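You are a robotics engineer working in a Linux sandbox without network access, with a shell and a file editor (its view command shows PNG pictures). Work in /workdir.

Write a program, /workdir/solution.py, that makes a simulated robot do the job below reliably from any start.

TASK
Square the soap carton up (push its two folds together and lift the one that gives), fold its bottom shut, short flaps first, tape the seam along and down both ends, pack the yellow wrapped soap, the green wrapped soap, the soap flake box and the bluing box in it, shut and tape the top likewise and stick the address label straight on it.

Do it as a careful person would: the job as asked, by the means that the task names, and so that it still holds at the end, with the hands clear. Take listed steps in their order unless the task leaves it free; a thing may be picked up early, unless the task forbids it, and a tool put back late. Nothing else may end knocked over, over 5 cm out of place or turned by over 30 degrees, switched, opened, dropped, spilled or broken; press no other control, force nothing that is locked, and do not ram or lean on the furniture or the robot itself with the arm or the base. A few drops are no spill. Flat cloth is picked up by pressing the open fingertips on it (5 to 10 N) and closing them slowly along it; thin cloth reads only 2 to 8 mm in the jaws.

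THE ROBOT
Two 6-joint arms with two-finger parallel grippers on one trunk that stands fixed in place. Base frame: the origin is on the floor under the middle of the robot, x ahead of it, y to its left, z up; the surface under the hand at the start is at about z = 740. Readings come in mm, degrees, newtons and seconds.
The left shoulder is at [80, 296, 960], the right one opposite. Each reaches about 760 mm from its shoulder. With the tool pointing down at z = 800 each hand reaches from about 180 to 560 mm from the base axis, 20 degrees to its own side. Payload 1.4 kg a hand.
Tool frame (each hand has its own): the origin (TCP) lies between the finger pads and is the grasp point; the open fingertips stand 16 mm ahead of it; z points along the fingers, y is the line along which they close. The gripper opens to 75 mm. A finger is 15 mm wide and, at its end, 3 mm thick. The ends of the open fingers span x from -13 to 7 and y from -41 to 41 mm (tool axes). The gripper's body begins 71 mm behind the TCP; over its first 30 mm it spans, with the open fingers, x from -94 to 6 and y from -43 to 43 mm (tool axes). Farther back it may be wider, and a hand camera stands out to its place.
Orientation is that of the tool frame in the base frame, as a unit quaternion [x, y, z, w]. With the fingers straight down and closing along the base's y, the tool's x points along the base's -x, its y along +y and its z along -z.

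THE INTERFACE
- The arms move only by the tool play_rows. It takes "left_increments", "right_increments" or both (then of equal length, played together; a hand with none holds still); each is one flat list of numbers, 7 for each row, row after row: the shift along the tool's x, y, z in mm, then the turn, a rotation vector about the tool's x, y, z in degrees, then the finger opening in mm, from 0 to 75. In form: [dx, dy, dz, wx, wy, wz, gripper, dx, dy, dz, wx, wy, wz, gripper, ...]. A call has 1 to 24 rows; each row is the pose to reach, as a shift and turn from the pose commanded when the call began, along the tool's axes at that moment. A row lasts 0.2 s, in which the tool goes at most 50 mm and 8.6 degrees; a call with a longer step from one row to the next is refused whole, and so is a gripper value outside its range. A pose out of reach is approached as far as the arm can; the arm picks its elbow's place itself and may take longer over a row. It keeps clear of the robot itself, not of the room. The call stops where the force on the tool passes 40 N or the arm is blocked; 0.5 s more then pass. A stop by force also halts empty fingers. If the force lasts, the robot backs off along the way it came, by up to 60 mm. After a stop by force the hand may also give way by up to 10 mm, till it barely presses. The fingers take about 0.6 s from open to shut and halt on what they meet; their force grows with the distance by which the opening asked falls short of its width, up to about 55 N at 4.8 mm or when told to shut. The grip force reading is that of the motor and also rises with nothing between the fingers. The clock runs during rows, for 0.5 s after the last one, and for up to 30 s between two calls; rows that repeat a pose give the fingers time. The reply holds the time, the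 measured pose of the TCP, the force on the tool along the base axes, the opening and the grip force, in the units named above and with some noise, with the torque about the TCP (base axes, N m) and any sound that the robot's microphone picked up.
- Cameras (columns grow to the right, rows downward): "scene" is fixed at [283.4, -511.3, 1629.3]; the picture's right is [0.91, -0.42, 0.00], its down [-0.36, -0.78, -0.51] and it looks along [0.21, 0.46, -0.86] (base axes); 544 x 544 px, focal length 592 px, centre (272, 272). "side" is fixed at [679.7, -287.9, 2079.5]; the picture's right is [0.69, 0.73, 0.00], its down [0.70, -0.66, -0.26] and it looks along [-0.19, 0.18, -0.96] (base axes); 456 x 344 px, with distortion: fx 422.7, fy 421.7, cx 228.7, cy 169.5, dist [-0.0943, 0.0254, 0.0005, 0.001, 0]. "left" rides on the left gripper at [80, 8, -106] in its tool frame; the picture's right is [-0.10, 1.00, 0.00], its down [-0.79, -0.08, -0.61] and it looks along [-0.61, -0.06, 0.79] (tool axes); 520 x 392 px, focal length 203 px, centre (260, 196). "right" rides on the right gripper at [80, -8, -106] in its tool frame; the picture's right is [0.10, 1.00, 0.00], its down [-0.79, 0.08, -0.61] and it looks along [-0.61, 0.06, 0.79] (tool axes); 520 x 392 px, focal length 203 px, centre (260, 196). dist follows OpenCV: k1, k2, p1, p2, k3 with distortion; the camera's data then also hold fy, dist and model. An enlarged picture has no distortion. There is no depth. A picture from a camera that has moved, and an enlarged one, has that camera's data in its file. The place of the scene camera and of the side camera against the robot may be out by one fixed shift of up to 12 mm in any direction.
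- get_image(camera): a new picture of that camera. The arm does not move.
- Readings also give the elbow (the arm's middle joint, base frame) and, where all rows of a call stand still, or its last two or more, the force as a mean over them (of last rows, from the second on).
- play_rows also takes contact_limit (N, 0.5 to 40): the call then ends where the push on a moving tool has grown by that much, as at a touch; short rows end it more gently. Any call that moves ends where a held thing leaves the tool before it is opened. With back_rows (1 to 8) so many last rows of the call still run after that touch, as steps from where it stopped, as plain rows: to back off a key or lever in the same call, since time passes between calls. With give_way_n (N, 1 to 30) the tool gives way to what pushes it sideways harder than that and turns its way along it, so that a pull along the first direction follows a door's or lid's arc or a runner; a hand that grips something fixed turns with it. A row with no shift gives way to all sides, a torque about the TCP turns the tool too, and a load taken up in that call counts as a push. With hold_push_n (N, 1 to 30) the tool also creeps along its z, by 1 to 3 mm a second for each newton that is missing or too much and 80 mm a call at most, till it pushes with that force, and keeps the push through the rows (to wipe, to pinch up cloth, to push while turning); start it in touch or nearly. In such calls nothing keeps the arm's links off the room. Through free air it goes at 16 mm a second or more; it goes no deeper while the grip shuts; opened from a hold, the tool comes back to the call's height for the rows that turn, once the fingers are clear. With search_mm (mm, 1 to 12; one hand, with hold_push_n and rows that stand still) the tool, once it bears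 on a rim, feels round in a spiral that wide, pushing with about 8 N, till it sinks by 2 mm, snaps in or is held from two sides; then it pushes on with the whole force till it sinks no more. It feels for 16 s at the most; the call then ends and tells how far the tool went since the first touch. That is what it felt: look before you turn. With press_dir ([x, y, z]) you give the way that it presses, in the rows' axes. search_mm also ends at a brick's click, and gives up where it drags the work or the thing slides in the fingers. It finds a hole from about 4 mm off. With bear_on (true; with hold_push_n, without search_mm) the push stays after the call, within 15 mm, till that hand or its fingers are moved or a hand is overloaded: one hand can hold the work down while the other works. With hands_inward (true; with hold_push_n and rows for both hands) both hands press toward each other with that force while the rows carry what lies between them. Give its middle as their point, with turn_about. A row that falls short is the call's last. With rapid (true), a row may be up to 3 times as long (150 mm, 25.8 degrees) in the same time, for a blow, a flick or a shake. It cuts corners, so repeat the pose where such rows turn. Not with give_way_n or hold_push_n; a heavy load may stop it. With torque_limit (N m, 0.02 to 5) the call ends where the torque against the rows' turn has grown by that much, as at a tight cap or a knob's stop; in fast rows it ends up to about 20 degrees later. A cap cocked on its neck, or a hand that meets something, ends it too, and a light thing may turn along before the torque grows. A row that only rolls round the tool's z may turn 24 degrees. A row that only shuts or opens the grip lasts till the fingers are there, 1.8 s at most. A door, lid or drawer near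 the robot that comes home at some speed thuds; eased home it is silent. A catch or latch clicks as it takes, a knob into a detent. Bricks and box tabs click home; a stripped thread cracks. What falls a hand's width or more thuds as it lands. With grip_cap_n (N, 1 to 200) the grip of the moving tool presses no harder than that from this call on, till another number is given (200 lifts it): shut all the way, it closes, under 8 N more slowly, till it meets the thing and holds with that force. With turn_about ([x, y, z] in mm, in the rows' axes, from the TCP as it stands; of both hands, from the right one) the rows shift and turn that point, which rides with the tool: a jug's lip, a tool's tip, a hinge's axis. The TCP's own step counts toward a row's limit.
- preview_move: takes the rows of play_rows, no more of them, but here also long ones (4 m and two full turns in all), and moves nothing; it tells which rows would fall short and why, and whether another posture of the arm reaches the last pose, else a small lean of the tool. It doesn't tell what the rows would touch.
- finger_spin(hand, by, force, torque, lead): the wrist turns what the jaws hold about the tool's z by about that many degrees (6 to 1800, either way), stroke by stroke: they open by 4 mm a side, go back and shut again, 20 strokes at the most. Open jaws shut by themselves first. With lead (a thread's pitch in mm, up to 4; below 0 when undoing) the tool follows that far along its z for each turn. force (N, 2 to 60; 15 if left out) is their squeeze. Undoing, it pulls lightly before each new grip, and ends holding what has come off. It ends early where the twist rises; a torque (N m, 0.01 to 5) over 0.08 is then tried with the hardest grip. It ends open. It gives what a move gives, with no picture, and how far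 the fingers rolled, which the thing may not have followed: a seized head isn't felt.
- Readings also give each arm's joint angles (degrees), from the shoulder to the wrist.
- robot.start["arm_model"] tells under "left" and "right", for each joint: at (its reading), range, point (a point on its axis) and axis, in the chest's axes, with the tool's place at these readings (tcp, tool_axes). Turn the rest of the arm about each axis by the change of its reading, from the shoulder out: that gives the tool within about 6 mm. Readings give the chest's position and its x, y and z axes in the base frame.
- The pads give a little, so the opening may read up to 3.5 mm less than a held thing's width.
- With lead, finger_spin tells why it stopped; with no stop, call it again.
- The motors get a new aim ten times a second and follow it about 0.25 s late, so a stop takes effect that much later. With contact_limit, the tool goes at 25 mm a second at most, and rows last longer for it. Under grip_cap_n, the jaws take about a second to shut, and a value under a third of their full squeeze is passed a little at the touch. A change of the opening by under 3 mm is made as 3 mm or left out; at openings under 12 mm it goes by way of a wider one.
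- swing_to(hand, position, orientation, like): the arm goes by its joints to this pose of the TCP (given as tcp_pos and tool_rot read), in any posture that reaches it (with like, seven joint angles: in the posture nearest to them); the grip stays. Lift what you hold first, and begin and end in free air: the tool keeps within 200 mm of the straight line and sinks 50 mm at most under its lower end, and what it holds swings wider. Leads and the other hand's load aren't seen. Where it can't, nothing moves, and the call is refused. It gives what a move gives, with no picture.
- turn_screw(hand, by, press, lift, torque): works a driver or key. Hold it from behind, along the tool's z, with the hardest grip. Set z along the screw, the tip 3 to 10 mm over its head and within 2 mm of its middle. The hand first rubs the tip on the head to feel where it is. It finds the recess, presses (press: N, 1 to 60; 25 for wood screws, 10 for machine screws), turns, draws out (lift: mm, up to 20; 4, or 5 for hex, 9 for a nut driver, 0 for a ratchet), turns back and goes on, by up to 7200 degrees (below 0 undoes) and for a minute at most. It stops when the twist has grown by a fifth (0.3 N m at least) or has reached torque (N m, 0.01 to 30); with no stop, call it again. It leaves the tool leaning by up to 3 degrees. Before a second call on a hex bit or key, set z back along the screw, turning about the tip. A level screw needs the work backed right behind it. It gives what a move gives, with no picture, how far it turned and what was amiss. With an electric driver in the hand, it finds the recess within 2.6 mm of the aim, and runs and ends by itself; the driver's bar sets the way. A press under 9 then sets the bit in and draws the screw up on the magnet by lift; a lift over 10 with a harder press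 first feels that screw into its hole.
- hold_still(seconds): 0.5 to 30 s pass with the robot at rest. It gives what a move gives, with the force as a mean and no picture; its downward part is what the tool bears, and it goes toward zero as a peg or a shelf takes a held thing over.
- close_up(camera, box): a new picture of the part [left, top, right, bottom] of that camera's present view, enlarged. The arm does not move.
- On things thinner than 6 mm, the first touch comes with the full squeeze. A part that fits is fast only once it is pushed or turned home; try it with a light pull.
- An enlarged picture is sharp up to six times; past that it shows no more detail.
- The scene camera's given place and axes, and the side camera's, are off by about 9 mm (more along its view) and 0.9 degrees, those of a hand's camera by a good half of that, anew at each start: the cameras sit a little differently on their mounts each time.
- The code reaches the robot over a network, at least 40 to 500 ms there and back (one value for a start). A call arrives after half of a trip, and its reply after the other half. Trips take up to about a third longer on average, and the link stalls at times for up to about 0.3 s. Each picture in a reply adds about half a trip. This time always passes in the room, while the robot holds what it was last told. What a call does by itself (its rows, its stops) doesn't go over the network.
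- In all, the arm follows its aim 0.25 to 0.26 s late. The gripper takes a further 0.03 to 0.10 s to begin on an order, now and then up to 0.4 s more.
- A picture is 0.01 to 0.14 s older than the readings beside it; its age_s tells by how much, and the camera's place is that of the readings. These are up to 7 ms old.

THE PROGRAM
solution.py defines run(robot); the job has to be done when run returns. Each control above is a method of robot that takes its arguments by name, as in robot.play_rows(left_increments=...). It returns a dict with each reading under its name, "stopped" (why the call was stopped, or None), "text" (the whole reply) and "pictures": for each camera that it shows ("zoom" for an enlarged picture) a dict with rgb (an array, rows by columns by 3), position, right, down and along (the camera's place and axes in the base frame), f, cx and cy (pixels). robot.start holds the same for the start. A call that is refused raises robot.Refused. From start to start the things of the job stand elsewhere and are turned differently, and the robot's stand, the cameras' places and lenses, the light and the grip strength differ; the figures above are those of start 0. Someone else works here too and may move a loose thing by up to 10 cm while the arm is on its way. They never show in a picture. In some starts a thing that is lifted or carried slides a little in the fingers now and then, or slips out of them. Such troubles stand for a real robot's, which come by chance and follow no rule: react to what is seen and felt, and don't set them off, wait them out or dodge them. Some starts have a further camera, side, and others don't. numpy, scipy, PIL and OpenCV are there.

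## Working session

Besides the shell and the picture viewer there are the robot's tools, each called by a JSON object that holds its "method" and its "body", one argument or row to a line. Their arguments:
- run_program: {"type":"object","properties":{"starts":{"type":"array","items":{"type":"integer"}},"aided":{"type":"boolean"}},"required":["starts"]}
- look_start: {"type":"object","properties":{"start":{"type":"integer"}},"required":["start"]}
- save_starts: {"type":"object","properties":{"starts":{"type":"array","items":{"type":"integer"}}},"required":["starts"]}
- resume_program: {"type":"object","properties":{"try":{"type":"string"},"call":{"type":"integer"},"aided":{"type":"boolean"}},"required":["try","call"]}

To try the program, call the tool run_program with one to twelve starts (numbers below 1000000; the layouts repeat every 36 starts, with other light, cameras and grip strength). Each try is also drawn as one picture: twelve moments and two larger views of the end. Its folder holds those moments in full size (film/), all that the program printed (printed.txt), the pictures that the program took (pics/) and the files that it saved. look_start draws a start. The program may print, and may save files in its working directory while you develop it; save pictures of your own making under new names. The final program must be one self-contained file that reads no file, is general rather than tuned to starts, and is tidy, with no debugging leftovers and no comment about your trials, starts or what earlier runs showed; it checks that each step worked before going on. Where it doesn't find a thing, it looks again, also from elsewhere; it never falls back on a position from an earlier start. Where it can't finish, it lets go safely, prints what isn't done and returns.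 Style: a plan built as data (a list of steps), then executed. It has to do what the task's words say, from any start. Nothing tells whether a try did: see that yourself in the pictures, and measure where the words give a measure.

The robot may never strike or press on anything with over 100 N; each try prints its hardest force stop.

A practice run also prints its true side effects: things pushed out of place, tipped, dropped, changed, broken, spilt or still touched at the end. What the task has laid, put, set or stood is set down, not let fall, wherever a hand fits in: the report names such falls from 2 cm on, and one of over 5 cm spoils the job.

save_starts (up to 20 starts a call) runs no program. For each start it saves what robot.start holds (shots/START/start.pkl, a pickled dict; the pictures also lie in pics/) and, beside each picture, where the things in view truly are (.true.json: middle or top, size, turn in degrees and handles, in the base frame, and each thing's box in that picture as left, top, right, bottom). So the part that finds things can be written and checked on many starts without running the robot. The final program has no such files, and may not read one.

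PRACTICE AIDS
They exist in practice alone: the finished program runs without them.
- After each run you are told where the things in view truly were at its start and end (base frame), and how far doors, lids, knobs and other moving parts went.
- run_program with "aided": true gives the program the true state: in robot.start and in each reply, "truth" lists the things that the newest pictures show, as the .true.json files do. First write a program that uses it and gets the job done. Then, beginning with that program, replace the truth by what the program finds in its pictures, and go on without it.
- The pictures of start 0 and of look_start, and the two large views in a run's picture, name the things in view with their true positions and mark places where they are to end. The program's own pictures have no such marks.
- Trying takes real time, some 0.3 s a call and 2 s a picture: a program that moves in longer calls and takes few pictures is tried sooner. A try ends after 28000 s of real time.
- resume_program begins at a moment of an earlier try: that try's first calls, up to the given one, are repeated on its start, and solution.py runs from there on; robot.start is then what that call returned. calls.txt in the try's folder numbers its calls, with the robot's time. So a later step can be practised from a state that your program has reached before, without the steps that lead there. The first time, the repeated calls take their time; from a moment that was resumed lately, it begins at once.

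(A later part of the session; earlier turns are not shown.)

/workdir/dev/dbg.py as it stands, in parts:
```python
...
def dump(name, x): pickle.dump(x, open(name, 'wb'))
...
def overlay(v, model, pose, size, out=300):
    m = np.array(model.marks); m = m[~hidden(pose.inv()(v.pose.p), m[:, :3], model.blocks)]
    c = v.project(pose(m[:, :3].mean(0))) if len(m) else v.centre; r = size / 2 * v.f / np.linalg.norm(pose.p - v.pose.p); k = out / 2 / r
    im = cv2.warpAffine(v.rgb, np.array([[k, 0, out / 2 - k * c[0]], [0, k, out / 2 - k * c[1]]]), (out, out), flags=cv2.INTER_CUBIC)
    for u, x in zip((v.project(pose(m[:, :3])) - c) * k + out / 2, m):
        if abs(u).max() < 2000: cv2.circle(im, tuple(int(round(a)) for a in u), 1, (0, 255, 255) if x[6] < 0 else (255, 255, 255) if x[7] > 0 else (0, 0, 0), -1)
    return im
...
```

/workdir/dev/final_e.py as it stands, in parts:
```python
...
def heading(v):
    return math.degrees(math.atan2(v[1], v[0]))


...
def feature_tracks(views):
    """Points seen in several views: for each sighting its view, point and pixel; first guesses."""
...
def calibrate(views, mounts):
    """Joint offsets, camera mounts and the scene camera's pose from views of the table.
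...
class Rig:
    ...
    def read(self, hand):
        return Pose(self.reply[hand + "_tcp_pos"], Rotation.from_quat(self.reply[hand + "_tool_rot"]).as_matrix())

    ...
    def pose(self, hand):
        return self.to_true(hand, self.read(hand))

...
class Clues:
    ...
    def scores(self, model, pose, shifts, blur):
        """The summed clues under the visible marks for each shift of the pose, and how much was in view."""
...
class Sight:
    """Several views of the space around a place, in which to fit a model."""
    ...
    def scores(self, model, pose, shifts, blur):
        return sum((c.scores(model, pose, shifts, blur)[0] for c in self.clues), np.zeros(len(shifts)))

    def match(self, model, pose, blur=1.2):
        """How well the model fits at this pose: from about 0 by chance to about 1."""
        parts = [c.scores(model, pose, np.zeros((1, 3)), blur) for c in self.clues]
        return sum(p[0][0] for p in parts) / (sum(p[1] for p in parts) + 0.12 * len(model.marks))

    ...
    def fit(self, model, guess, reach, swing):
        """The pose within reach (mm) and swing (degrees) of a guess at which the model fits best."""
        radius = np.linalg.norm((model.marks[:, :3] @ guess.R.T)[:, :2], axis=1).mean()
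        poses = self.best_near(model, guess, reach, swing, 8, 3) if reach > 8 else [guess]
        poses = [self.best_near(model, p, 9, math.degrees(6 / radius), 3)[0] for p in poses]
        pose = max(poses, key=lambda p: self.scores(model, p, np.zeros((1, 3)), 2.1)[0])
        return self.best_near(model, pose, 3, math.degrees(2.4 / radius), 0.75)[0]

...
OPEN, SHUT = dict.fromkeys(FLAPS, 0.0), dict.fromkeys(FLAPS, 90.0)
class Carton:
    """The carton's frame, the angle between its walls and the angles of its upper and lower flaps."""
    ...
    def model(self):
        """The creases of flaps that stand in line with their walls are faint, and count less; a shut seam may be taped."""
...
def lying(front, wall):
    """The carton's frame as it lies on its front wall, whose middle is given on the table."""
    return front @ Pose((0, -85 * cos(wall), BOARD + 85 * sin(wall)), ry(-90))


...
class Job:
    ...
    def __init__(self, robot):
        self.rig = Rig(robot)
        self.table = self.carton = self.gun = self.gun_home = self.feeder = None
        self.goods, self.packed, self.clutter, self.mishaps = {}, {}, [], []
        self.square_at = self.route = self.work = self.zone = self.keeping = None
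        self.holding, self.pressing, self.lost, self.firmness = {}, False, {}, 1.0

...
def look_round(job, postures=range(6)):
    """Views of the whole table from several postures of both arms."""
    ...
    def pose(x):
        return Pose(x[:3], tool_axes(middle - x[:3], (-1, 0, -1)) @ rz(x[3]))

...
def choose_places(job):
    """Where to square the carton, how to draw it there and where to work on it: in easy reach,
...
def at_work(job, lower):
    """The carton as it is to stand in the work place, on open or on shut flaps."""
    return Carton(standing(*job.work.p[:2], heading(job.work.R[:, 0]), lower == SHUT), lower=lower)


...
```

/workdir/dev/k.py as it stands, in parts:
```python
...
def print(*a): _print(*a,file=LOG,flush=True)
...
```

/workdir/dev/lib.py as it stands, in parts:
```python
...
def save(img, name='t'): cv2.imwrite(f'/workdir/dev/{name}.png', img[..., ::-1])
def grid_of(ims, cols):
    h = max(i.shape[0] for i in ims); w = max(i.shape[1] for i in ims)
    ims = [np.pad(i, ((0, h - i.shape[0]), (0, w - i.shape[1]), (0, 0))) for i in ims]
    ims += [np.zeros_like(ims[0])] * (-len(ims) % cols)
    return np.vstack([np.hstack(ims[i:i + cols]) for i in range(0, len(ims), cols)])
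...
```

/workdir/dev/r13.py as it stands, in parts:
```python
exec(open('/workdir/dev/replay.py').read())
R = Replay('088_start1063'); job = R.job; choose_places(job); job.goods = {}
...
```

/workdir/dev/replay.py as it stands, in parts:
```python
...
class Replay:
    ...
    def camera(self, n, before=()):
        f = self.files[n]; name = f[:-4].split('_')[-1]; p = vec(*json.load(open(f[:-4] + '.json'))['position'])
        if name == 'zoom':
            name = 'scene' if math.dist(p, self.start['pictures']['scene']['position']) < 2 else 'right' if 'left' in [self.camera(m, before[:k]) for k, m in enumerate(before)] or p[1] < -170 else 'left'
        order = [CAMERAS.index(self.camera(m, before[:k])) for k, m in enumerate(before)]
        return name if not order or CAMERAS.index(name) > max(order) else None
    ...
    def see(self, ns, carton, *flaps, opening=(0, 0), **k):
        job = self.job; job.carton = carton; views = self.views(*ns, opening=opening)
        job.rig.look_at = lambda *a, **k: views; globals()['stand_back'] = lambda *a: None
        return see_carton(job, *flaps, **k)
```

View /workdir/dev/t.png

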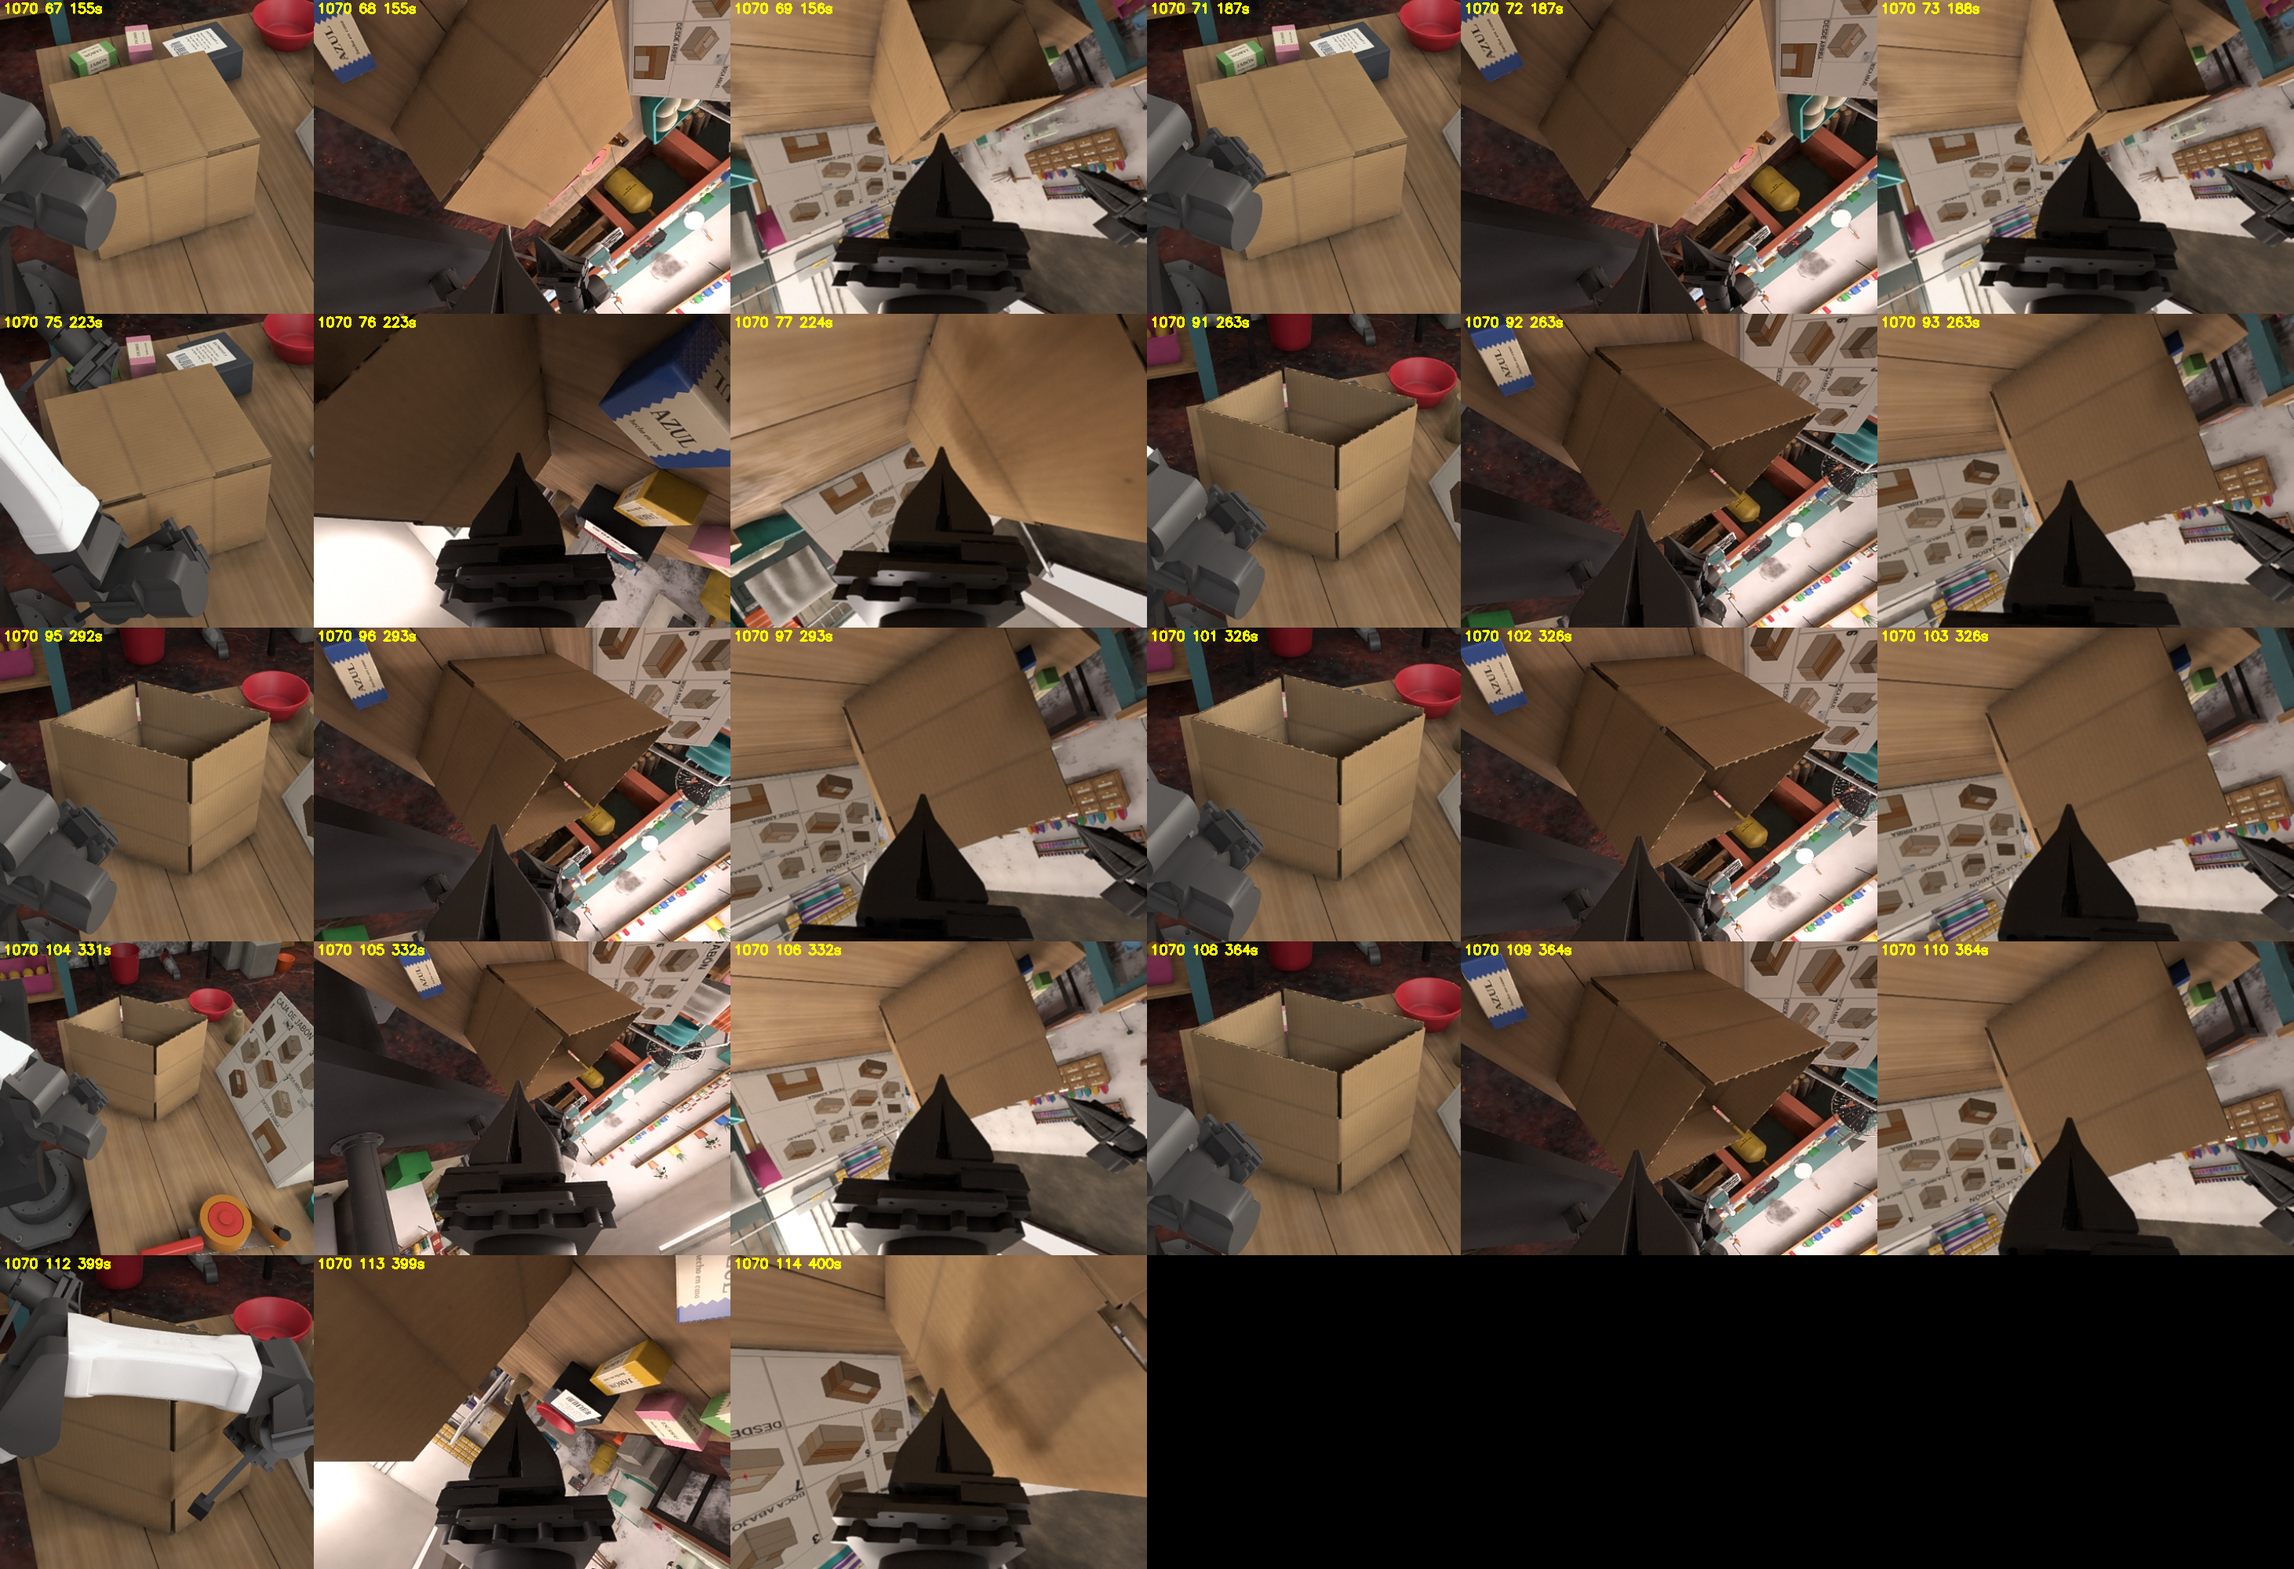

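```bash
cd /workdir; export OMP_NUM_THREADS=1 OPENBLAS_NUM_THREADS=1; cat > dev/r14.py <<'E'
exec(open('/workdir/dev/replay.py').read())
R = Replay('089_start1070'); job = R.job; choose_places(job); job.goods = {}
print('offsets', job.rig.offsets, 'scene', job.rig.scene.pose.p - job.rig.scene.told.p)
print('work', job.work.p, heading(job.work.R[:,0]), 'square_at', job.square_at.p, heading(job.square_at.R[:,0]))
ims = []
def show(job, views, seen, match, flaps):
    s = Sight(views, seen.pose.p, 280, [])
    parts = [(k.view.camera[0], *[round(float(np.ravel(v)[0]),1) for v in k.scores(seen.model(), seen.pose, np.zeros((1,3)), 1.2)]) for k in s.clues]
    own = [(v.camera[0], (lambda p: (*(p.p-seen.pose.p)[:2].round().tolist(), round(heading(p.R[:,1])-heading(seen.pose.R[:,1]),1), round(Sight([v], seen.pose.p, 280, []).match(seen.model(), p),2)))(Sight([v], seen.pose.p, 280, []).fit(seen.model(), seen.pose, 24, 6))) for v in views]
    print('   m=%.3f' % match, seen.pose.p.round(1), round(heading(seen.pose.R[:,1])-90,1), seen.wall, parts, own)
    if len(ims) < 3*(NS.index(ns)+1): ims.extend(overlay(v, seen.model(), seen.pose, 520) for v in views)
dev_carton = show
L = [((67,68,69), Carton(lying(job.square_at, 88), 88), 48, 14), ((91,92,93), at_work(job, OPEN), 48, 14)]
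NS = [l[0] for l in L]
for ns, c, reach, swing in L:
    print(ns)
    job.mishaps = [c]
    try: R.see(ns, c, reach=reach, swing=swing)
    except Trouble as e: print(e)
save(grid_of(ims, 3))
E
time python3 dev/r14.py; cat src/c_calib.py
```

```text
calibrated {'left': 1466, 'right': 1370, 'scene': 153} 0.21749440279683543
places [ 384. -198.  740.] 0.0 route 2 work [ 418. -175.  740.] cost 4.5 1.8
offsets {'left': array([ 2.5, -1. ,  0.6, -1.4, -0.4, -2.3]), 'right': array([-3.8, -0.2,  0.8,  5.7, -1.6,  0.5])} scene [-53.9  -6.1  -2.1]
work [ 418. -175.  740.] 35.0 square_at [ 384. -198.  740.] 0.0
(67, 68, 69)
   weak 0.20
   m=0.204 [ 393.2 -196.7  828.5] 1.1 91.0 [('r', 7.2, 109.5), ('l', 22.6, 99.3), ('s', 50.8, 120.1)] [('s', (1.0, 2.0, -0.3, np.float64(0.3))), ('l', (-4.0, -4.0, -0.5, np.float64(0.21))), ('r', (10.0, 12.0, 0.3, np.float64(0.18)))]
   weak 0.20
   m=0.204 [ 393.2 -196.7  828.5] 1.1 91.0 [('r', 7.2, 109.5), ('l', 22.6, 99.3), ('s', 50.8, 120.1)] [('s', (1.0, 2.0, -0.3, np.float64(0.3))), ('l', (-4.0, -4.0, -0.5, np.float64(0.21))), ('r', (10.0, 12.0, 0.3, np.float64(0.18)))]
(91, 92, 93)
   weak 0.15
   m=0.149 [ 471.2 -148.8  876.5] 24.5 90.0 [('l', 25.0, 121.0), ('r', 25.5, 97.1), ('s', 17.2, 172.3)] [('s', (6.0, 4.0, -4.4, np.float64(0.2))), ('l', (-5.0, -7.0, 3.5, np.float64(0.18))), ('r', (9.0, 5.0, 0.0, np.float64(0.17)))]
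   weak 0.15
   m=0.149 [ 471.2 -148.8  876.5] 24.5 90.0 [('l', 25.0, 121.0), ('r', 25.5, 97.1), ('s', 17.2, 172.3)] [('s', (6.0, 4.0, -4.4, np.float64(0.2))), ('l', (-5.0, -7.0, 3.5, np.float64(0.18))), ('r', (9.0, 5.0, 0.0, np.float64(0.17)))]
the carton is not to be seen as it should stand

# ---------------------------------------------------------------- pictures

class View:
    """A picture with the pose of its camera (axes: right, down, along)."""

    def __init__(self, picture, camera, pose=None):
        self.rgb, self.camera = picture["rgb"], camera
        self.f, self.centre = picture["f"], vec(picture["cx"], picture["cy"])
        axes = np.column_stack([picture[k] for k in ("right", "down", "along")])
        self.told = Pose(picture["position"], Rotation.from_matrix(axes).as_matrix())
        self.pose = pose or self.told
        self.free, self.cast = np.ones(self.rgb.shape[:2], np.uint8), np.zeros(3)

    def project(self, points):
        """Array indices (column, row) of points; those behind the camera land far outside."""
        local = (np.asarray(points, float) - self.pose.p) @ self.pose.R
        depth = local[..., 2:]
        pixels = self.centre - 0.5 + self.f * local[..., :2] / np.maximum(depth, 5)
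        return np.where(depth > 5, pixels, -1e4)

    def rays(self, pixels):
        flat = (np.asarray(pixels, float) + 0.5 - self.centre) / self.f
        return np.concatenate([flat, np.ones_like(flat[..., :1])], -1) @ self.pose.R.T

    def mask_out(self, balls):
        """Marks the pixels in which these balls show as not free."""
        rows, columns = self.free.shape
        rays = self.rays(np.stack(np.meshgrid(np.arange(1.5, columns, 4), np.arange(1.5, rows, 4)), -1))
        offsets = balls[:, :3] - self.pose.p
        far, radius = np.linalg.norm(offsets, axis=1), balls[:, 3] + 6
        tangent = np.where(far > radius + 25, np.sqrt(np.abs(far ** 2 - radius ** 2)), np.inf)
        covered = (rays / np.linalg.norm(rays, axis=2, keepdims=True) @ offsets.T > tangent).any(2)
        covered = cv2.morphologyEx(covered.astype(np.uint8), cv2.MORPH_CLOSE, np.ones((5, 5)))
        self.free = 1 - cv2.resize(covered, (columns, rows), interpolation=cv2.INTER_NEAREST)

    def sample(self, image, points, smooth=cv2.INTER_LINEAR):
        """Values of an image of this view at a two-dimensional array of points."""
        pixels = np.clip(self.project(points), -1e4, 1e4).astype(np.float32)
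        return cv2.remap(image, pixels[..., 0], pixels[..., 1], smooth)

    def sees(self, points):
        return self.sample(self.free, points, cv2.INTER_NEAREST) > 0


def level_grid(xs, ys, z):
    x, y = np.meshgrid(xs, ys, indexing="ij")
    return np.stack([x, y, np.full_like(x, z)], -1)


# ---------------------------------------------------------------- self-calibration

FINGERTIPS = np.array([[7, -39.8, 15.7], [7, 39.8, 15.7]])


def find_fingertips(views):
    """Pixels of both open fingertips: they are the part that is colourless in every view."""
    colour = np.percentile([v.rgb[140:230].astype(np.float32) @ vec(1.5, 0, -1) for v in views], 70, axis=0)
    colour = cv2.resize(colour.astype(np.float32), None, fx=4, fy=4, interpolation=cv2.INTER_CUBIC)
    tips = []
    for first, last in ((170, 245), (275, 350)):
        part = colour[:, 4 * first:4 * last]
        dark = part < (np.percentile(part[-80:], 15) + np.median(part[:80])) / 2
        labels = cv2.connectedComponents(dark.astype(np.uint8))[1]
        rows, columns = np.nonzero(labels == np.bincount(labels[-1][labels[-1] > 0]).argmax())
        top = rows.min()
        tips.append([first + (columns[rows < top + 10].mean() + 0.5) / 4, 140 + top / 4])
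    return np.array(tips) - 0.5


def table_features(view, step=1.5):
    """SIFT features of the view as seen from straight above: pixels, places, descriptors."""
    xs, ys = np.arange(140, 860, step), np.arange(-660, 480, step)
    grid = level_grid(xs, ys, TABLE + 18)
    grey = view.sample(cv2.cvtColor(view.rgb, cv2.COLOR_RGB2GRAY), grid, cv2.INTER_CUBIC)
    sharp = (grid - view.pose.p) @ view.pose.R[:, 2] < 2.8 * view.f
    usable = cv2.erode((view.sees(grid) & sharp).astype(np.uint8), np.ones((11, 11)))
    sift = cv2.SIFT_create(contrastThreshold=0.008, edgeThreshold=12)
    keys = {k.pt: k for k in sift.detect(grey, usable)}.values()
    keys = sorted(keys, key=lambda k: -k.response)[:1100]
    for key in keys:
        key.angle = 0
    keys, looks = sift.compute(grey, keys)
    if len(keys) < 20:
        return None
    cells = np.array([k.pt for k in keys]) - 0.25
    places = grid[0, 0] + step * np.column_stack([cells[:, 1], cells[:, 0], 0 * cells[:, 0]])
    return view.project(places), places, np.sqrt(looks / (looks.sum(1, keepdims=True) + 1e-6))


def match_features(view_a, a, view_b, b):
    """Index pairs of features that look alike, lie near each other and fit one camera motion."""
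    distance = 2 - 2 * a[2] @ b[2].T
    rows = np.arange(len(distance))
    best = distance.argmin(1)
    first, mutual = distance[rows, best], distance.argmin(0)[best] == rows
    distance[rows, best] = 9
    near = np.linalg.norm(a[1] - b[1][best], axis=1) < 140
    rows = rows[mutual & near & (first < 0.7 * distance.min(1)) & (first < 0.28)]
    if len(rows) < 10:
        return []
    flat_a = (a[0][rows] - view_a.centre) / view_a.f
    flat_b = (b[0][best[rows]] - view_b.centre) / view_b.f
    fits = cv2.findEssentialMat(flat_a, flat_b, np.eye(3), cv2.RANSAC, 0.99, 0.006, 200)[1]
    if fits is None or fits.sum() < 10:
        return []
    return [(i, best[i]) for i in rows[fits[:, 0] > 0]]


def feature_tracks(views):
    """Points seen in several views: for each sighting its view, point and pixel; first guesses."""
    found = [table_features(view) for view in views]
    parent = {}

    def root(key):
        while parent.setdefault(key, key) != key:
            key = parent[key]
        return key

    for i, a in enumerate(found):
        for j, b in enumerate(found[:i]):
            if a and b:
                for m, n in match_features(views[i], a, views[j], b):
                    parent[root((i, m))] = root((j, n))
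    groups = {}
    for key in list(parent):
        groups.setdefault(root(key), []).append(key)
    groups = [g for g in groups.values() if len({i for i, _ in g}) == len(g)]
    sightings = [(i, n, *found[i][0][m]) for n, g in enumerate(groups) for i, m in g]
    points = np.array([np.mean([found[i][1][m] for i, m in g], 0) for g in groups])
    table = np.array(sightings)
    return table[:, 0].astype(int), table[:, 1].astype(int), table[:, 2:], points


def table_points(points, spread):
    """Which of the well-measured points lie in the lowest plane that holds many of them."""
    sure = (spread < 4) & (np.abs(points[:, 2] - TABLE) < 30)
    x, y, z = (points - vec(420, -100, TABLE)).T
    best, most = sure & False, 0
    for slope_x in np.arange(-0.03, 0.031, 0.005):
        for slope_y in np.arange(-0.02, 0.021, 0.004):
            height = z - slope_x * x - slope_y * y
            above = height[sure] - np.arange(-16, 16)[:, None]
            score = np.exp(-(above / 2) ** 2).sum(1) - ((above < -4) & (above > -16)).sum(1)
            if score.max() > most:
                best, most = sure & (np.abs(height - score.argmax() + 16) < 3), score.max()
    return best


def bundle_adjust(views, tracks, pose_of, prior, count):
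    """Fits parameters and points to the sightings. pose_of(i) gives the indices of the
    parameters of view i and its pose as a function of them; prior(x) gives further residuals."""
    seen_in, seen, pixels, points = tracks
    x, points = np.zeros(count), points.copy()
    focal = np.array([v.f for v in views])[seen_in, None]
    centre = np.array([v.centre - 0.5 for v in views])[seen_in]
    on_table = np.zeros(len(points), bool)
    for scale in (20, 20, 8, 8, 4, 2, 2, 1, 1, 0.8, 0.8, 0.7, 0.7, 0.7):
        poses, slopes = [], np.zeros((len(views), 6, count))
        for i in range(len(views)):
            indices, pose_at = pose_of(i)
            poses.append(pose_at(x[indices]))
            for k, nudge in zip(indices, 0.01 * np.eye(len(indices))):
                moved = pose_at(x[indices] + nudge)
                spin = moved.R @ poses[i].R.T
                slopes[i, :, k] = 100 * np.r_[moved.p - poses[i].p, spin[2, 1], spin[0, 2], spin[1, 0]]
        axes = np.array([p.R for p in poses])[seen_in]
        offset = points[seen] - np.array([p.p for p in poses])[seen_in]
        local = np.einsum("nji,nj->ni", axes, offset)
        depth = np.maximum(local[:, 2:], 20)
        miss = centre + focal * local[:, :2] / depth - pixels
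        weight = 1 / (1 + (miss ** 2).sum(1, keepdims=True) / scale ** 2) ** 0.75 / max(0.6, scale / 2)
        lens = np.concatenate([np.tile(np.eye(2), (len(miss), 1, 1)), -(local[:, :2] / depth)[..., None]], 2)
        by_point = (weight * focal / depth)[..., None] * lens @ axes.transpose(0, 2, 1)
        by_x = np.concatenate([-by_point, np.cross(by_point, offset[:, None])], 2) @ slopes[seen_in]
        both = np.concatenate([by_point, by_x, (weight * miss)[..., None]], 2)
        sums = np.zeros((len(points), 3, 4 + count))
        np.add.at(sums, seen, by_point.transpose(0, 2, 1) @ both)
        hold = 1 / np.where(on_table, 3.0, 30.0 if scale > 3 else 200.0) ** 2
        sums[:, :, :3] += 1e-6 * np.eye(3)
        sums[:, 2, 2] += hold
        sums[:, 2, -1] += hold * (points[:, 2] - TABLE - 18 * ~on_table)
        solved = np.linalg.solve(sums[:, :, :3], sums[:, :, 3:])
        rows = both[:, :, 3:].reshape(-1, count + 1)
        normal = rows.T @ rows - sums[:, :, 3:].reshape(-1, count + 1).T @ solved.reshape(-1, count + 1)
        extra = prior(x)
        extra = np.column_stack([100 * (prior(x + d) - extra) for d in 0.01 * np.eye(count)] + [extra])
        normal += extra.T @ extra
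        step = -np.linalg.solve(normal[:count, :count], normal[:count, -1])
        x += step
        points -= solved[:, :, :-1] @ step + solved[:, :, -1]
        spread = np.sqrt(np.linalg.inv(sums[:, :, :3])[:, 2, 2])
        if scale == 0.8:
            on_table = table_points(points, spread)
    return x, points, spread, np.linalg.norm(miss, axis=1)


def nudged(pose, change):
    return Pose(pose.p + change[:3], turn(change[3:6]) @ pose.R)


def calibrate(views, mounts):
    """Joint offsets, camera mounts and the scene camera's pose from views of the table.
    Hand views carry their joint readings as .joints; mounts are the cameras' nominal poses."""
    tips = {h: find_fingertips([v for v in views if v.camera == h]) for h in HANDS}
    lens = {v.camera: v for v in views}
    first = {"left": 0, "right": 12, "scene": 24}
    count = 30 + 6 * len(views)
    spread = np.r_[[1, 1, 1, 3, 3, 3, 3.5, 3.5, 3.5, 0.35, 0.35, 0.35] * 2, [9] * 3, [0.7] * 3,
                   [0.1, 0.04, 0.04, 0.08, 0.15, 0.15] * len(views)]

    def pose_of(i):
        view = views[i]
        start = first[view.camera]
        if view.camera == "scene":
            return np.arange(start, start + 6), lambda x: nudged(view.told, x)
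        joints = view.joints + sag(view.joints)
        return (np.r_[start:start + 12, 30 + 6 * i:36 + 6 * i],
                lambda x: forward(view.camera, joints + x[:6] + x[12:]) @ nudged(mounts[view.camera], x[6:12]))

    def tip_misses(hand, x):
        local = nudged(mounts[hand], x[first[hand] + 6:first[hand] + 12]).inv()(FINGERTIPS)
        return (lens[hand].centre - 0.5 + lens[hand].f * local[:, :2] / local[:, 2:] - tips[hand]).ravel()

    def prior(x):
        return np.concatenate([x / spread] + [tip_misses(h, x) / 0.5 for h in HANDS])

    tracks = feature_tracks(views)
    x, points, depth_spread, miss = bundle_adjust(views, tracks, pose_of, prior, count)
    for i, view in enumerate(views):
        indices, pose_at = pose_of(i)
        view.pose = pose_at(x[indices])
    good = {c: sum(int(np.sum((tracks[0] == i) & (miss < 1))) for i, v in enumerate(views) if v.camera == c)
            for c in first}
    return dict(offsets={h: x[first[h]:first[h] + 6] for h in HANDS},
                mounts={h: nudged(mounts[h], x[first[h] + 6:first[h] + 12]) for h in HANDS},
                scene=x[24:30], good=good, points=points[depth_spread < 3], x=x,
                tips=[tip_misses(h, x) for h in HANDS], miss=np.median(miss))
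real	2m48.616s
user	2m18.896s
sys	0m6.188s
```

View /workdir/dev/t.png

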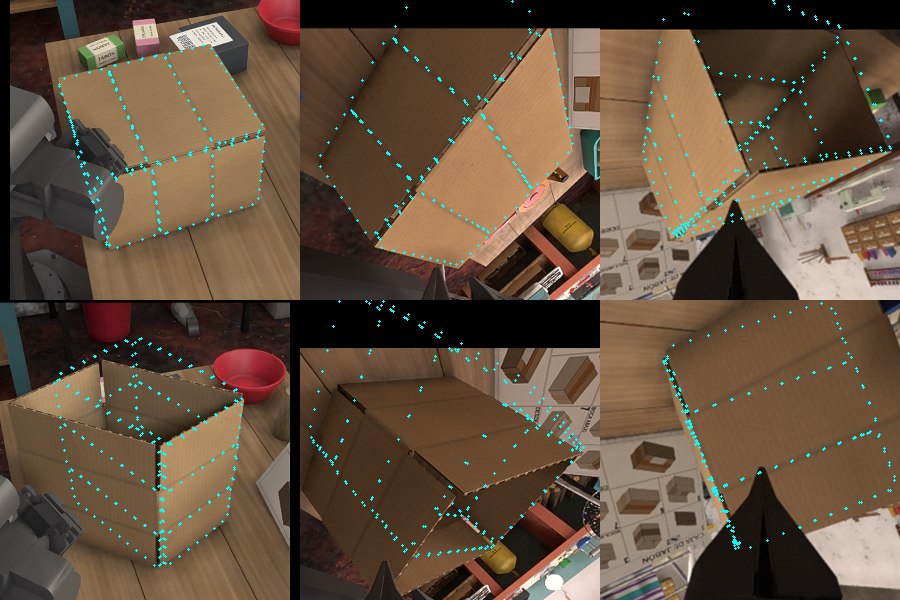

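```bash
cd /workdir; export OMP_NUM_THREADS=1 OPENBLAS_NUM_THREADS=1; cat > dev/r15.py <<'E'
exec(open('/workdir/dev/replay.py').read())
import time, sys
class Only(Replay):
    def __init__(self, run):
        global survey
        old = survey
        def mine(job): self.all = look_round(job); raise StopIteration
        survey = mine
        cache = '/workdir/dev/rp_%s.pkl' % run
        if os.path.exists(cache): os.rename(cache, cache + '.x')
        lr = look_round
        try: Replay.__init__(self, run)
        except StopIteration: pass
        finally:
            survey = old; globals()['look_round'] = lr
            if os.path.exists(cache + '.x'): os.rename(cache + '.x', cache)
for run in sys.argv[1:]:
    t = time.time()
    R = Only(run); views = R.all
    tracks = feature_tracks(views)
    t1 = time.time()
    ft = feature_tracks; globals()['feature_tracks'] = lambda v: tracks
    c = calibrate(views, R.job.rig.nominal_mounts)
    globals()['feature_tracks'] = ft
    pickle.dump((views, tracks, R.job.rig.nominal_mounts), open('/workdir/dev/cal_%s.pkl' % run, 'wb'))
    print(run, c['good'], 'miss %.2f' % c['miss'], 'scene', c['scene'].round(1), 'L', c['offsets']['left'].round(1), 'R', c['offsets']['right'].round(1), 'mounts', c['x'][6:12].round(1), c['x'][18:24].round(1), 'tips', np.round(c['tips'], 1).ravel(), '%.0f %.0f s' % (t1 - t, time.time() - t1), flush=True)
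E
(timeout 200 python3 dev/r15.py 089_start1070 089_start1067 089_start1068 089_start1069 089_start1071 089_start1072 > dev/o1.txt 2>&1 &  timeout 200 python3 dev/r15.py 089_start1073 089_start1074 089_start1075 089_start1076 089_start1063 089_start1066 > dev/o2.txt 2>&1; wait); cat dev/o1.txt dev/o2.txt; cat src/n_flaps.py
```

```text
089_start1070 {'left': 1466, 'right': 1370, 'scene': 153} miss 0.22 scene [-53.9  -6.1  -2.1  -0.5   0.4  -3. ] L [ 2.5 -1.   0.6 -1.4 -0.4 -2.3] R [-3.8 -0.2  0.8  5.7 -1.6  0.5] mounts [ 1.7  3.  -1.8  0.2 -0.1 -0.1] [-4.9 -0.6  1.5  0.2 -0.4  0.2] tips [-0.6 -1.   0.1 -0.6 -0.1 -0.2  0.6 -0.3] 12 3 s
089_start1067 {'left': 1399, 'right': 1248, 'scene': 86} miss 0.23 scene [-21.2  -9.4   7.1  -0.4   0.9  -1.2] L [ 0.6 -0.7  0.5  1.1  0.5 -3.3] R [-1.1  0.1  0.3  2.8 -1.2  0.1] mounts [ 4.9  3.9 -7.6 -0.2 -0.   0. ] [ 0.8 -4.1 -2.8  0.7 -0.9  0.3] tips [-0.7 -0.7  0.2 -0.2  0.1 -0.4 -0.1 -0. ] 13 3 s
089_start1068 {'left': 1693, 'right': 1351, 'scene': 176} miss 0.20 scene [-20.1  -7.7  -1.3   0.7  -0.1  -3.2] L [ 1.9 -0.8 -0.1 -3.2 -0.9  3.2] R [-2.5 -0.3  0.6  2.1  1.  -0.8] mounts [-1.8 -4.9  2.6  0.3 -0.5 -0.3] [ 3.5 -0.9  8.2  0.1 -0.5  0.1] tips [-0.9 -1.  -0.3 -0.4  0.  -0.1  0.5 -0.5] 14 4 s
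089_start1069 {'left': 1154, 'right': 1262, 'scene': 200} miss 0.21 scene [ 32.1 -15.5   6.4   0.8   0.    1.1] L [-1.5 -0.1 -0.1  2.2  0.  -3.6] R [ 1.3 -1.3  0.9 -2.5 -0.   0.7] mounts [ 4.6 -0.9  2.5 -0.  -0.1 -0.4] [-6.  -0.1  2.1 -0.6 -0.6  0. ] tips [-0.6 -0.1  0.  -0.6  0.4  0.3  0.1 -0.3] 13 3 s
089_start1071 {'left': 1173, 'right': 1049, 'scene': 103} miss 0.20 scene [  2.  -12.6  11.   -0.4  -0.4  -1.7] L [ 0.8 -0.6  0.3 -1.8 -0.7 -1.2] R [-0.7 -0.4  0.5  0.3  1.7 -3.2] mounts [-0.5  1.3  0.4 -0.2 -0.1 -0. ] [ 1.1  2.9  8.7  0.5 -0.5  0.1] tips [-0.5 -0.5  0.1 -0.3  0.3 -0.2 -0.   0. ] 16 3 s
089_start1072 {'left': 1130, 'right': 1234, 'scene': 107} miss 0.21 scene [ 21.  -10.3  -1.9  -0.1   0.5  -1.2] L [ 0.9 -0.9  0.  -4.5 -0.6  2.3] R [-1.6 -0.8  0.8 -2.3 -0.1 -0.8] mounts [-5.9  2.6  7.9  0.4 -0.1 -0.7] [ 0.5  1.   5.6 -0.2 -0.4  0.5] tips [-0.8 -0.8 -0.5 -0.5  0.4 -0.2  0.8 -0.4] 18 4 s
089_start1073 {'left': 1534, 'right': 1302, 'scene': 125} miss 0.22 scene [12.8  5.4 -4.5  0.4 -0.2  0.2] L [-0.  -0.9  0.2 -1.3  0.4  0.9] R [-0.3 -0.7  0.5 -2.1 -0.3 -1.5] mounts [ 1.7 -1.7  0.4  0.1  0.  -0.2] [ 5.3 -1.5  3.1 -0.2 -0.5  0.2] tips [-0.6 -1.6 -2.   1.5  0.2 -0.5  0.3 -0.5] 12 3 s
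089_start1074 {'left': 1165, 'right': 1371, 'scene': 151} miss 0.22 scene [ 12.4   8.4 -26.2  -0.6  -0.5  -0.2] L [-0.2 -0.2 -0.1  1.1  1.2  2.6] R [ 0.1 -0.4  0.1 -0.2 -0.2 -2.8] mounts [ 0.2  1.3 -6.   0.1 -0.2 -0.4] [ 5.9  4.3 -5.5 -0.4 -0.5  0.1] tips [-0.5 -0.3 -0.1 -0.5  0.4 -0.   0.4 -0.5] 14 4 s
089_start1075 {'left': 919, 'right': 1303, 'scene': 162} miss 0.20 scene [ 8.5 -9.8  2.1 -0.2 -0.3  0.6] L [ 0.2 -0.3 -0.2  0.1  2.1 -1. ] R [ 0.1 -0.3 -0.1 -1.3 -0.6 -3.6] mounts [ 0.3 -3.7 -4.4  0.2 -0.3 -0.2] [ 5.7  2.4 -8.9 -0.4 -0.8  0.4] tips [-0.6 -0.2 -0.1 -0.2  0.4 -0.3  0.5 -0.2] 14 3 s
089_start1076 {'left': 1460, 'right': 1221, 'scene': 113} miss 0.23 scene [-14.1  -2.8  -2.7   0.1   0.6  -0.9] L [ 2.  -0.8 -0.2 -3.   2.8 -1.6] R [-0.9 -0.2  0.1 -0.6  0.5 -3.9] mounts [12.9  2.3 -6.   0.  -0.   0.1] [-6.4 -4.   1.3  0.3  0.2  0.4] tips [-0.6 -0.4  0.4 -0.1  0.7  0.1  0.1 -0.3] 14 5 s
089_start1063 {'left': 1157, 'right': 870, 'scene': 185} miss 0.22 scene [-1.  -9.5 -7.6 -1.   0.4  0.8] L [-0.4 -0.1 -0.2  1.1  0.6  0.1] R [ 1.7 -0.7 -0.  -1.5  3.1 -1.8] mounts [ 4.7 -0.7 -4.8  0.2 -0.1 -0.1] [ 3.3  1.8 -6.7  0.3 -0.3 -0.4] tips [-1.  -0.4  0.1  0.3  0.1  0.2 -0.  -0.7] 13 3 s
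089_start1066 {'left': 1474, 'right': 1339, 'scene': 120} miss 0.18 scene [ -6.7   1.3 -11.7   0.7  -1.5   1.7] L [-1.  -0.2 -0.1  1.6  2.3  0.7] R [ 1.2 -0.7  0.1 -2.7 -1.2  1.3] mounts [-0.6 -1.1  5.1  0.4  0.1 -0.4] [-0.1  2.8  1.6  0.3 -0.3  0.6] tips [-1.  -0.6 -0.  -0.5  0.7 -0.2  0.6 -0.4] 19 5 s

# ---------------------------------------------------------------- folding the flaps

KEPT_AT = 27


def creasing_plan(job, hand):
    """An open hand's pose, by flap angle, as one finger folds its short flap in and the other stays outside."""
    side = -SIDE[hand]

    def pose(x, angle, gap=0.0):
        toward, left, spin = blend(x[:9], angle, (0, 70, 131))
        box, radius = job.carton.squared(), np.interp(angle, (0, 90), (66, 58))
        return on_flap(box, hand, angle, radius, x[9], leaning(box, toward, side * left, spin), gap, 75, -side)

    def stances(x):
        box = job.carton.squared()
        return [Stance({hand: pose(x, angle, gap)}, carton_blocks(box, {"far": 0, "near": 0, hand: angle}, solid=False), {hand: 75})
                for angle, gap in ((0, 20), (0, 0), (35, 0), (70, 0), (100, 0), (131, 0))]

    x = tune(stances, (0, 25, 0, 0, 15, 0, 0, 0, 0, -35), (15, 15, 20, 12, 12, 12, 8, 3, 3, 10), job.obstacles("carton"))[0]
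    log('  crease', hand, x, round(DEV.strain, 1))  # DEV
    return functools.partial(pose, x)


def keeping_plan(job):
    """The closed right hand's pose, by flap angle and distance from the hinge, on its short flap."""
    def pose(x, angle, gap=0.0, radius=60):
        box = job.carton.pose
        return on_flap(box, "right", angle, radius, x[6], leaning(box, *blend(x[:6], angle, (0, 95))), gap)

    def stances(x):
        return [Stance({"right": pose(x, *place)}, carton_blocks(job.carton.pose, {"far": far, "near": near, "right": place[0]}))
                for *place, far, near in ((0, 20, 0, 0), (0, 0, 0, 0), (95, 0, KEPT_AT, 43, 30), (95, 0, KEPT_AT, 72, 0))]

    x = tune(stances, (-10, -12, -90, 0, -22, -90, -14), (12, 4, 10, 10, 4, 10, 8), job.obstacles("carton"))[0]
    log('  keep', x, round(DEV.strain, 1))  # DEV
    return functools.partial(pose, x)


def keep_down(job, pose):
    """The right fingertip folds its short flap flat, and slides back along it to make way for the long flaps.
    Gives how much higher it has come to rest than it would on the flat flap."""
    rig, box = job.rig, job.carton.pose

    def push(angle, radius):
        firmly = np.interp(angle, (50, 95), (2, 1))
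        return pushing("right", pose(angle, 0, radius), firmly * flap_push(box, "right", angle, radius))

    rig.go("right", *[push(angle, 60) for angle in np.linspace(0, 48, 6)], step=15)
    rig.go("right", *[push(angle, 60) for angle in np.linspace(58, 98, 5)], step=15, rest=10)
    rig.go("right", *[push(95, radius) for radius in (45, 36, KEPT_AT)], step=8, rest=1)
    for _ in range(3):
        _, along, height = box.inv()(rig.pose("right")(TIP) - pose(95, 0, KEPT_AT)(TIP) + box.p)
        log('   kept at', round(along, 1), round(height, 1))  # DEV
        if along < 4:
            break
        rig.go("right", rig.aim["right"].shifted(-0.8 * along * box.R[:, 1]), step=6, rest=1)
    dev_note(job, 'kept')  # DEV
    job.keeping = [pose(95, 0, KEPT_AT), pose(0, 25)]
    return height


def fold_short_flaps(job):
    """Each flap is pinched against its wall, so that it stays down; over the goods, the right one is held down instead."""
    rig, creasing = job.rig, ["left"] if job.packed else list(HANDS)

    def plan():
        poses = {h: creasing_plan(job, h) if h in creasing else keeping_plan(job) for h in HANDS}
        return {h: poses[h](0, 20) for h in HANDS}, poses

    poses = approach(job, plan, {h: 75 * (h in creasing) for h in HANDS})
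    box = job.carton.squared()

    def push(hand, angle):
        return pushing(hand, poses[hand](angle), flap_push(box, hand, angle, 60), vec(0, SIDE[hand] * 39, 14))

    rig.follow({h: [poses[h](0)] for h in HANDS}, step=20)
    first = [h for h in creasing if job.carton.upper[h] > 45] or creasing
    for hands in filter(None, (first, [h for h in creasing if h not in first])):
        rig.follow({h: [push(h, angle) for angle in np.linspace(0, 131, 14)] for h in hands}, step=20, rest=1)
        dev_note(job, '131')  # DEV
        rig.work_fingers({h: poses[h](131) for h in hands}, 0, rest=6)
    doubtful = [h for h in creasing if not 5.5 < rig.opening(h) < 10.5]
    height = keep_down(job, poses["right"]) if job.packed else 0
    if not job.packed:
        rig.wait(3)
    dev_note(job, 'pinched')  # DEV
    rig.work_fingers({h: poses[h](131) for h in creasing}, 75, rest=2)
    rig.follow({h: [poses[h](angle) for angle in (115, 100, 85, 70)] + [poses[h](70).backed(70)] for h in creasing}, step=25)
    job.carton = Carton(box, 90, {**job.carton.upper, "right": 95.0, **dict.fromkeys(creasing, 104.0)}, job.carton.lower)
    if height < -15:
        job.carton.upper["right"] = 20.0
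        raise Trouble("the fingertip has slid off the right flap")
    if height > 8:
        doubtful.append("right")
    stand_back(job, creasing)
    see_carton(job, *doubtful, reach=24, swing=8)
    if min(job.carton.upper[h] for h in HANDS) < 80:
        raise Trouble("a short flap has sprung back")


def flap_grip(box, flap, angle, x, off=0.0):
    """The left hand on the left end of a long flap, or this far off over its corner."""
    tilt, radius, along = x[0], 62 + limited(x[1], 10) + off * sin(38), 96 + limited(x[2], 13) + off * cos(38)
    frame, side = flap_frame(box, flap, angle), box.R[:, 1]
    return Pose(frame((0, 0, radius)) + along * side, tool_axes(-side * cos(tilt) - frame.R[:, 2] * sin(tilt), -frame.R[:, 2]))


def winding(box, flap, angle, x, twist=3.0):
    """The pose to command so that the gripped flap comes to this angle."""
    pose = pushing("left", flap_grip(box, flap, angle, x), -3.5 * UP)
    return Pose(pose.p, turn(-twist * flap_frame(box, flap, 0).R[:, 1]) @ pose.R)


def fold_long_flap(job, flap):
    """The left hand rolls it most of the way down and lets it spring back to about half."""
    rig = job.rig

    def plan():
        box, start = job.carton.pose, job.carton.upper[flap]
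        others = carton_blocks(box, {f: angle for f, angle in job.carton.upper.items() if f != flap})

        def stances(x):
            for angle, off, opening in ((start, 55, 56), (start, 0, 56), (35, 0, 4), (54, 0, 4), (64, 0, 4), (x[3], 0, 4), (45, 65, 25)):
                yield Stance({"left": flap_grip(box, flap, angle, x, off)}, others, {"left": opening})
            yield Stance({"left": winding(box, flap, x[3], x)})

        x = tune(stances, (20, 0, 0, 74), (15, 3, 2, 1.6), job.obstacles("carton"))[0]
        log('  grip', flap, x, round(DEV.strain, 1))  # DEV
        return {"left": flap_grip(box, flap, start, x, 55)}, x

    if job.packed and not job.keeping and max(job.carton.upper[f] for f in LONG_FLAPS) < 25:
        fold_short_flaps(job)
    x = approach(job, plan, {"left": 58}, flap)
    box, start = job.carton.pose, job.carton.upper[flap]
    close_in(rig, "left", flap_grip(box, flap, start, x, 55), flap_grip(box, flap, start, x))
    rig.set_grip("left", 0, rest=5)
    if not 1 < rig.opening("left") < 6:
        raise Trouble(f"the fingers missed the {flap} flap")

    wound = functools.partial(winding, box, flap, x=x)
    rig.go("left", wound(start, twist=0), *[wound(angle) for angle in np.linspace(start + 7, max(start + 7, 32), 5)], step=15, rest=1)
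    dev_note(job, '35')  # DEV
    if job.keeping and flap == "near":
        rig.go("right", *job.keeping, step=15)
        job.keeping = None
        dev_note(job, 'unkept')  # DEV
    rig.go("left", *[wound(angle) for angle in np.linspace(40, x[3], 5)], step=15, rest=2, may_stop=True)
    rig.wait(9 if job.packed else 3)
    dev_note(job, '72')  # DEV
    rig.go("left", flap_grip(box, flap, 60, x), flap_grip(box, flap, 45, x), step=15, spin=8)
    rig.set_grip("left", 25, rest=2)
    rig.go("left", flap_grip(box, flap, 45, x, 70), step=20)
    job.carton.upper[flap] = 42.0
    dev_note(job, 'released')  # DEV
    see_carton(job, flap)
    if job.carton.upper[flap] < 30:
        raise Trouble(f"the {flap} flap has sprung back")


def straddle(box, x, height, aside=0.0):
    """The open left hand across the seam, a fingertip over each long flap."""
    axes = leaning(box, 0, x[1], -90)
    return Pose(box((aside, x[0], LONG_HINGE + BOARD / 2 + height)) - axes @ vec(-5, 0, 15), axes)


def press_flaps_shut(job):
    """Presses both long flaps flat with the left hand and keeps them so; gives that hand's pose."""
    rig, ajar = job.rig, [flap for flap in LONG_FLAPS if job.carton.upper[flap] < 80]

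    def plan():
        box = job.carton.pose

        def stances(x):
            return [Stance({"left": straddle(box, x, 85)}, openings={"left": 75}),
                    Stance({"left": straddle(box, x, 0)}, carton_blocks(box, SHUT), {"left": 55})]

        x = tune(stances, (80, 38), (5, 10), job.obstacles("carton"))[0]
        return {"left": straddle(box, x, 90)}, functools.partial(straddle, box, x)

    across = approach(job, plan, {"left": 75}, *ajar)
    if not in_place(job, 55, 13):
        raise Trouble("the carton has been moved")
    far, near = (FLAP * sin(min(job.carton.upper[flap], 55)) for flap in LONG_FLAPS)
    aside = (near - far) / 2 - np.clip((near - far) / 2, -2.5, 2.5)
    rig.go("left", across(86, aside), step=15, rest=1)
    rig.settle("left", across(86, aside), tries=1)
    lag = (rig.aim["left"].p - rig.pose("left").p) * (1, 1, 0)
    rig.go("left", across(55, aside).shifted(lag), pushing("left", across(30, aside), -4 * UP), step=15, rest=1)
    rig.go("left", pushing("left", across(0), -12 * UP), grip=55, step=10, rest=3)
    dev_note(job, 'pressed')  # DEV
    if rig.pose("left").p[2] > across(12).p[2]:
        raise Trouble("the long flaps do not go down")
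    unpressed, job.pressing = job.carton, True
    job.carton = Carton(unpressed.pose, 90, SHUT, unpressed.lower)
    see_carton(job, *LONG_FLAPS)
    escaped = {flap: job.carton.upper[flap] for flap in LONG_FLAPS if job.carton.upper[flap] < 80}
    if escaped:
        job.carton.upper = {**unpressed.upper, **dict.fromkeys(ajar, 50.0), **escaped}
        raise Trouble("a long flap has escaped the fingers")
    return across(0)


def end_pressing(job):
    """Without the left hand on them, the long flaps may spring back to half open."""
    if job.pressing:
        job.mishaps = [Carton(job.carton.pose, 90, {**job.carton.upper, **dict.fromkeys(LONG_FLAPS, 52.0)}, job.carton.lower)]
    job.pressing = False
```

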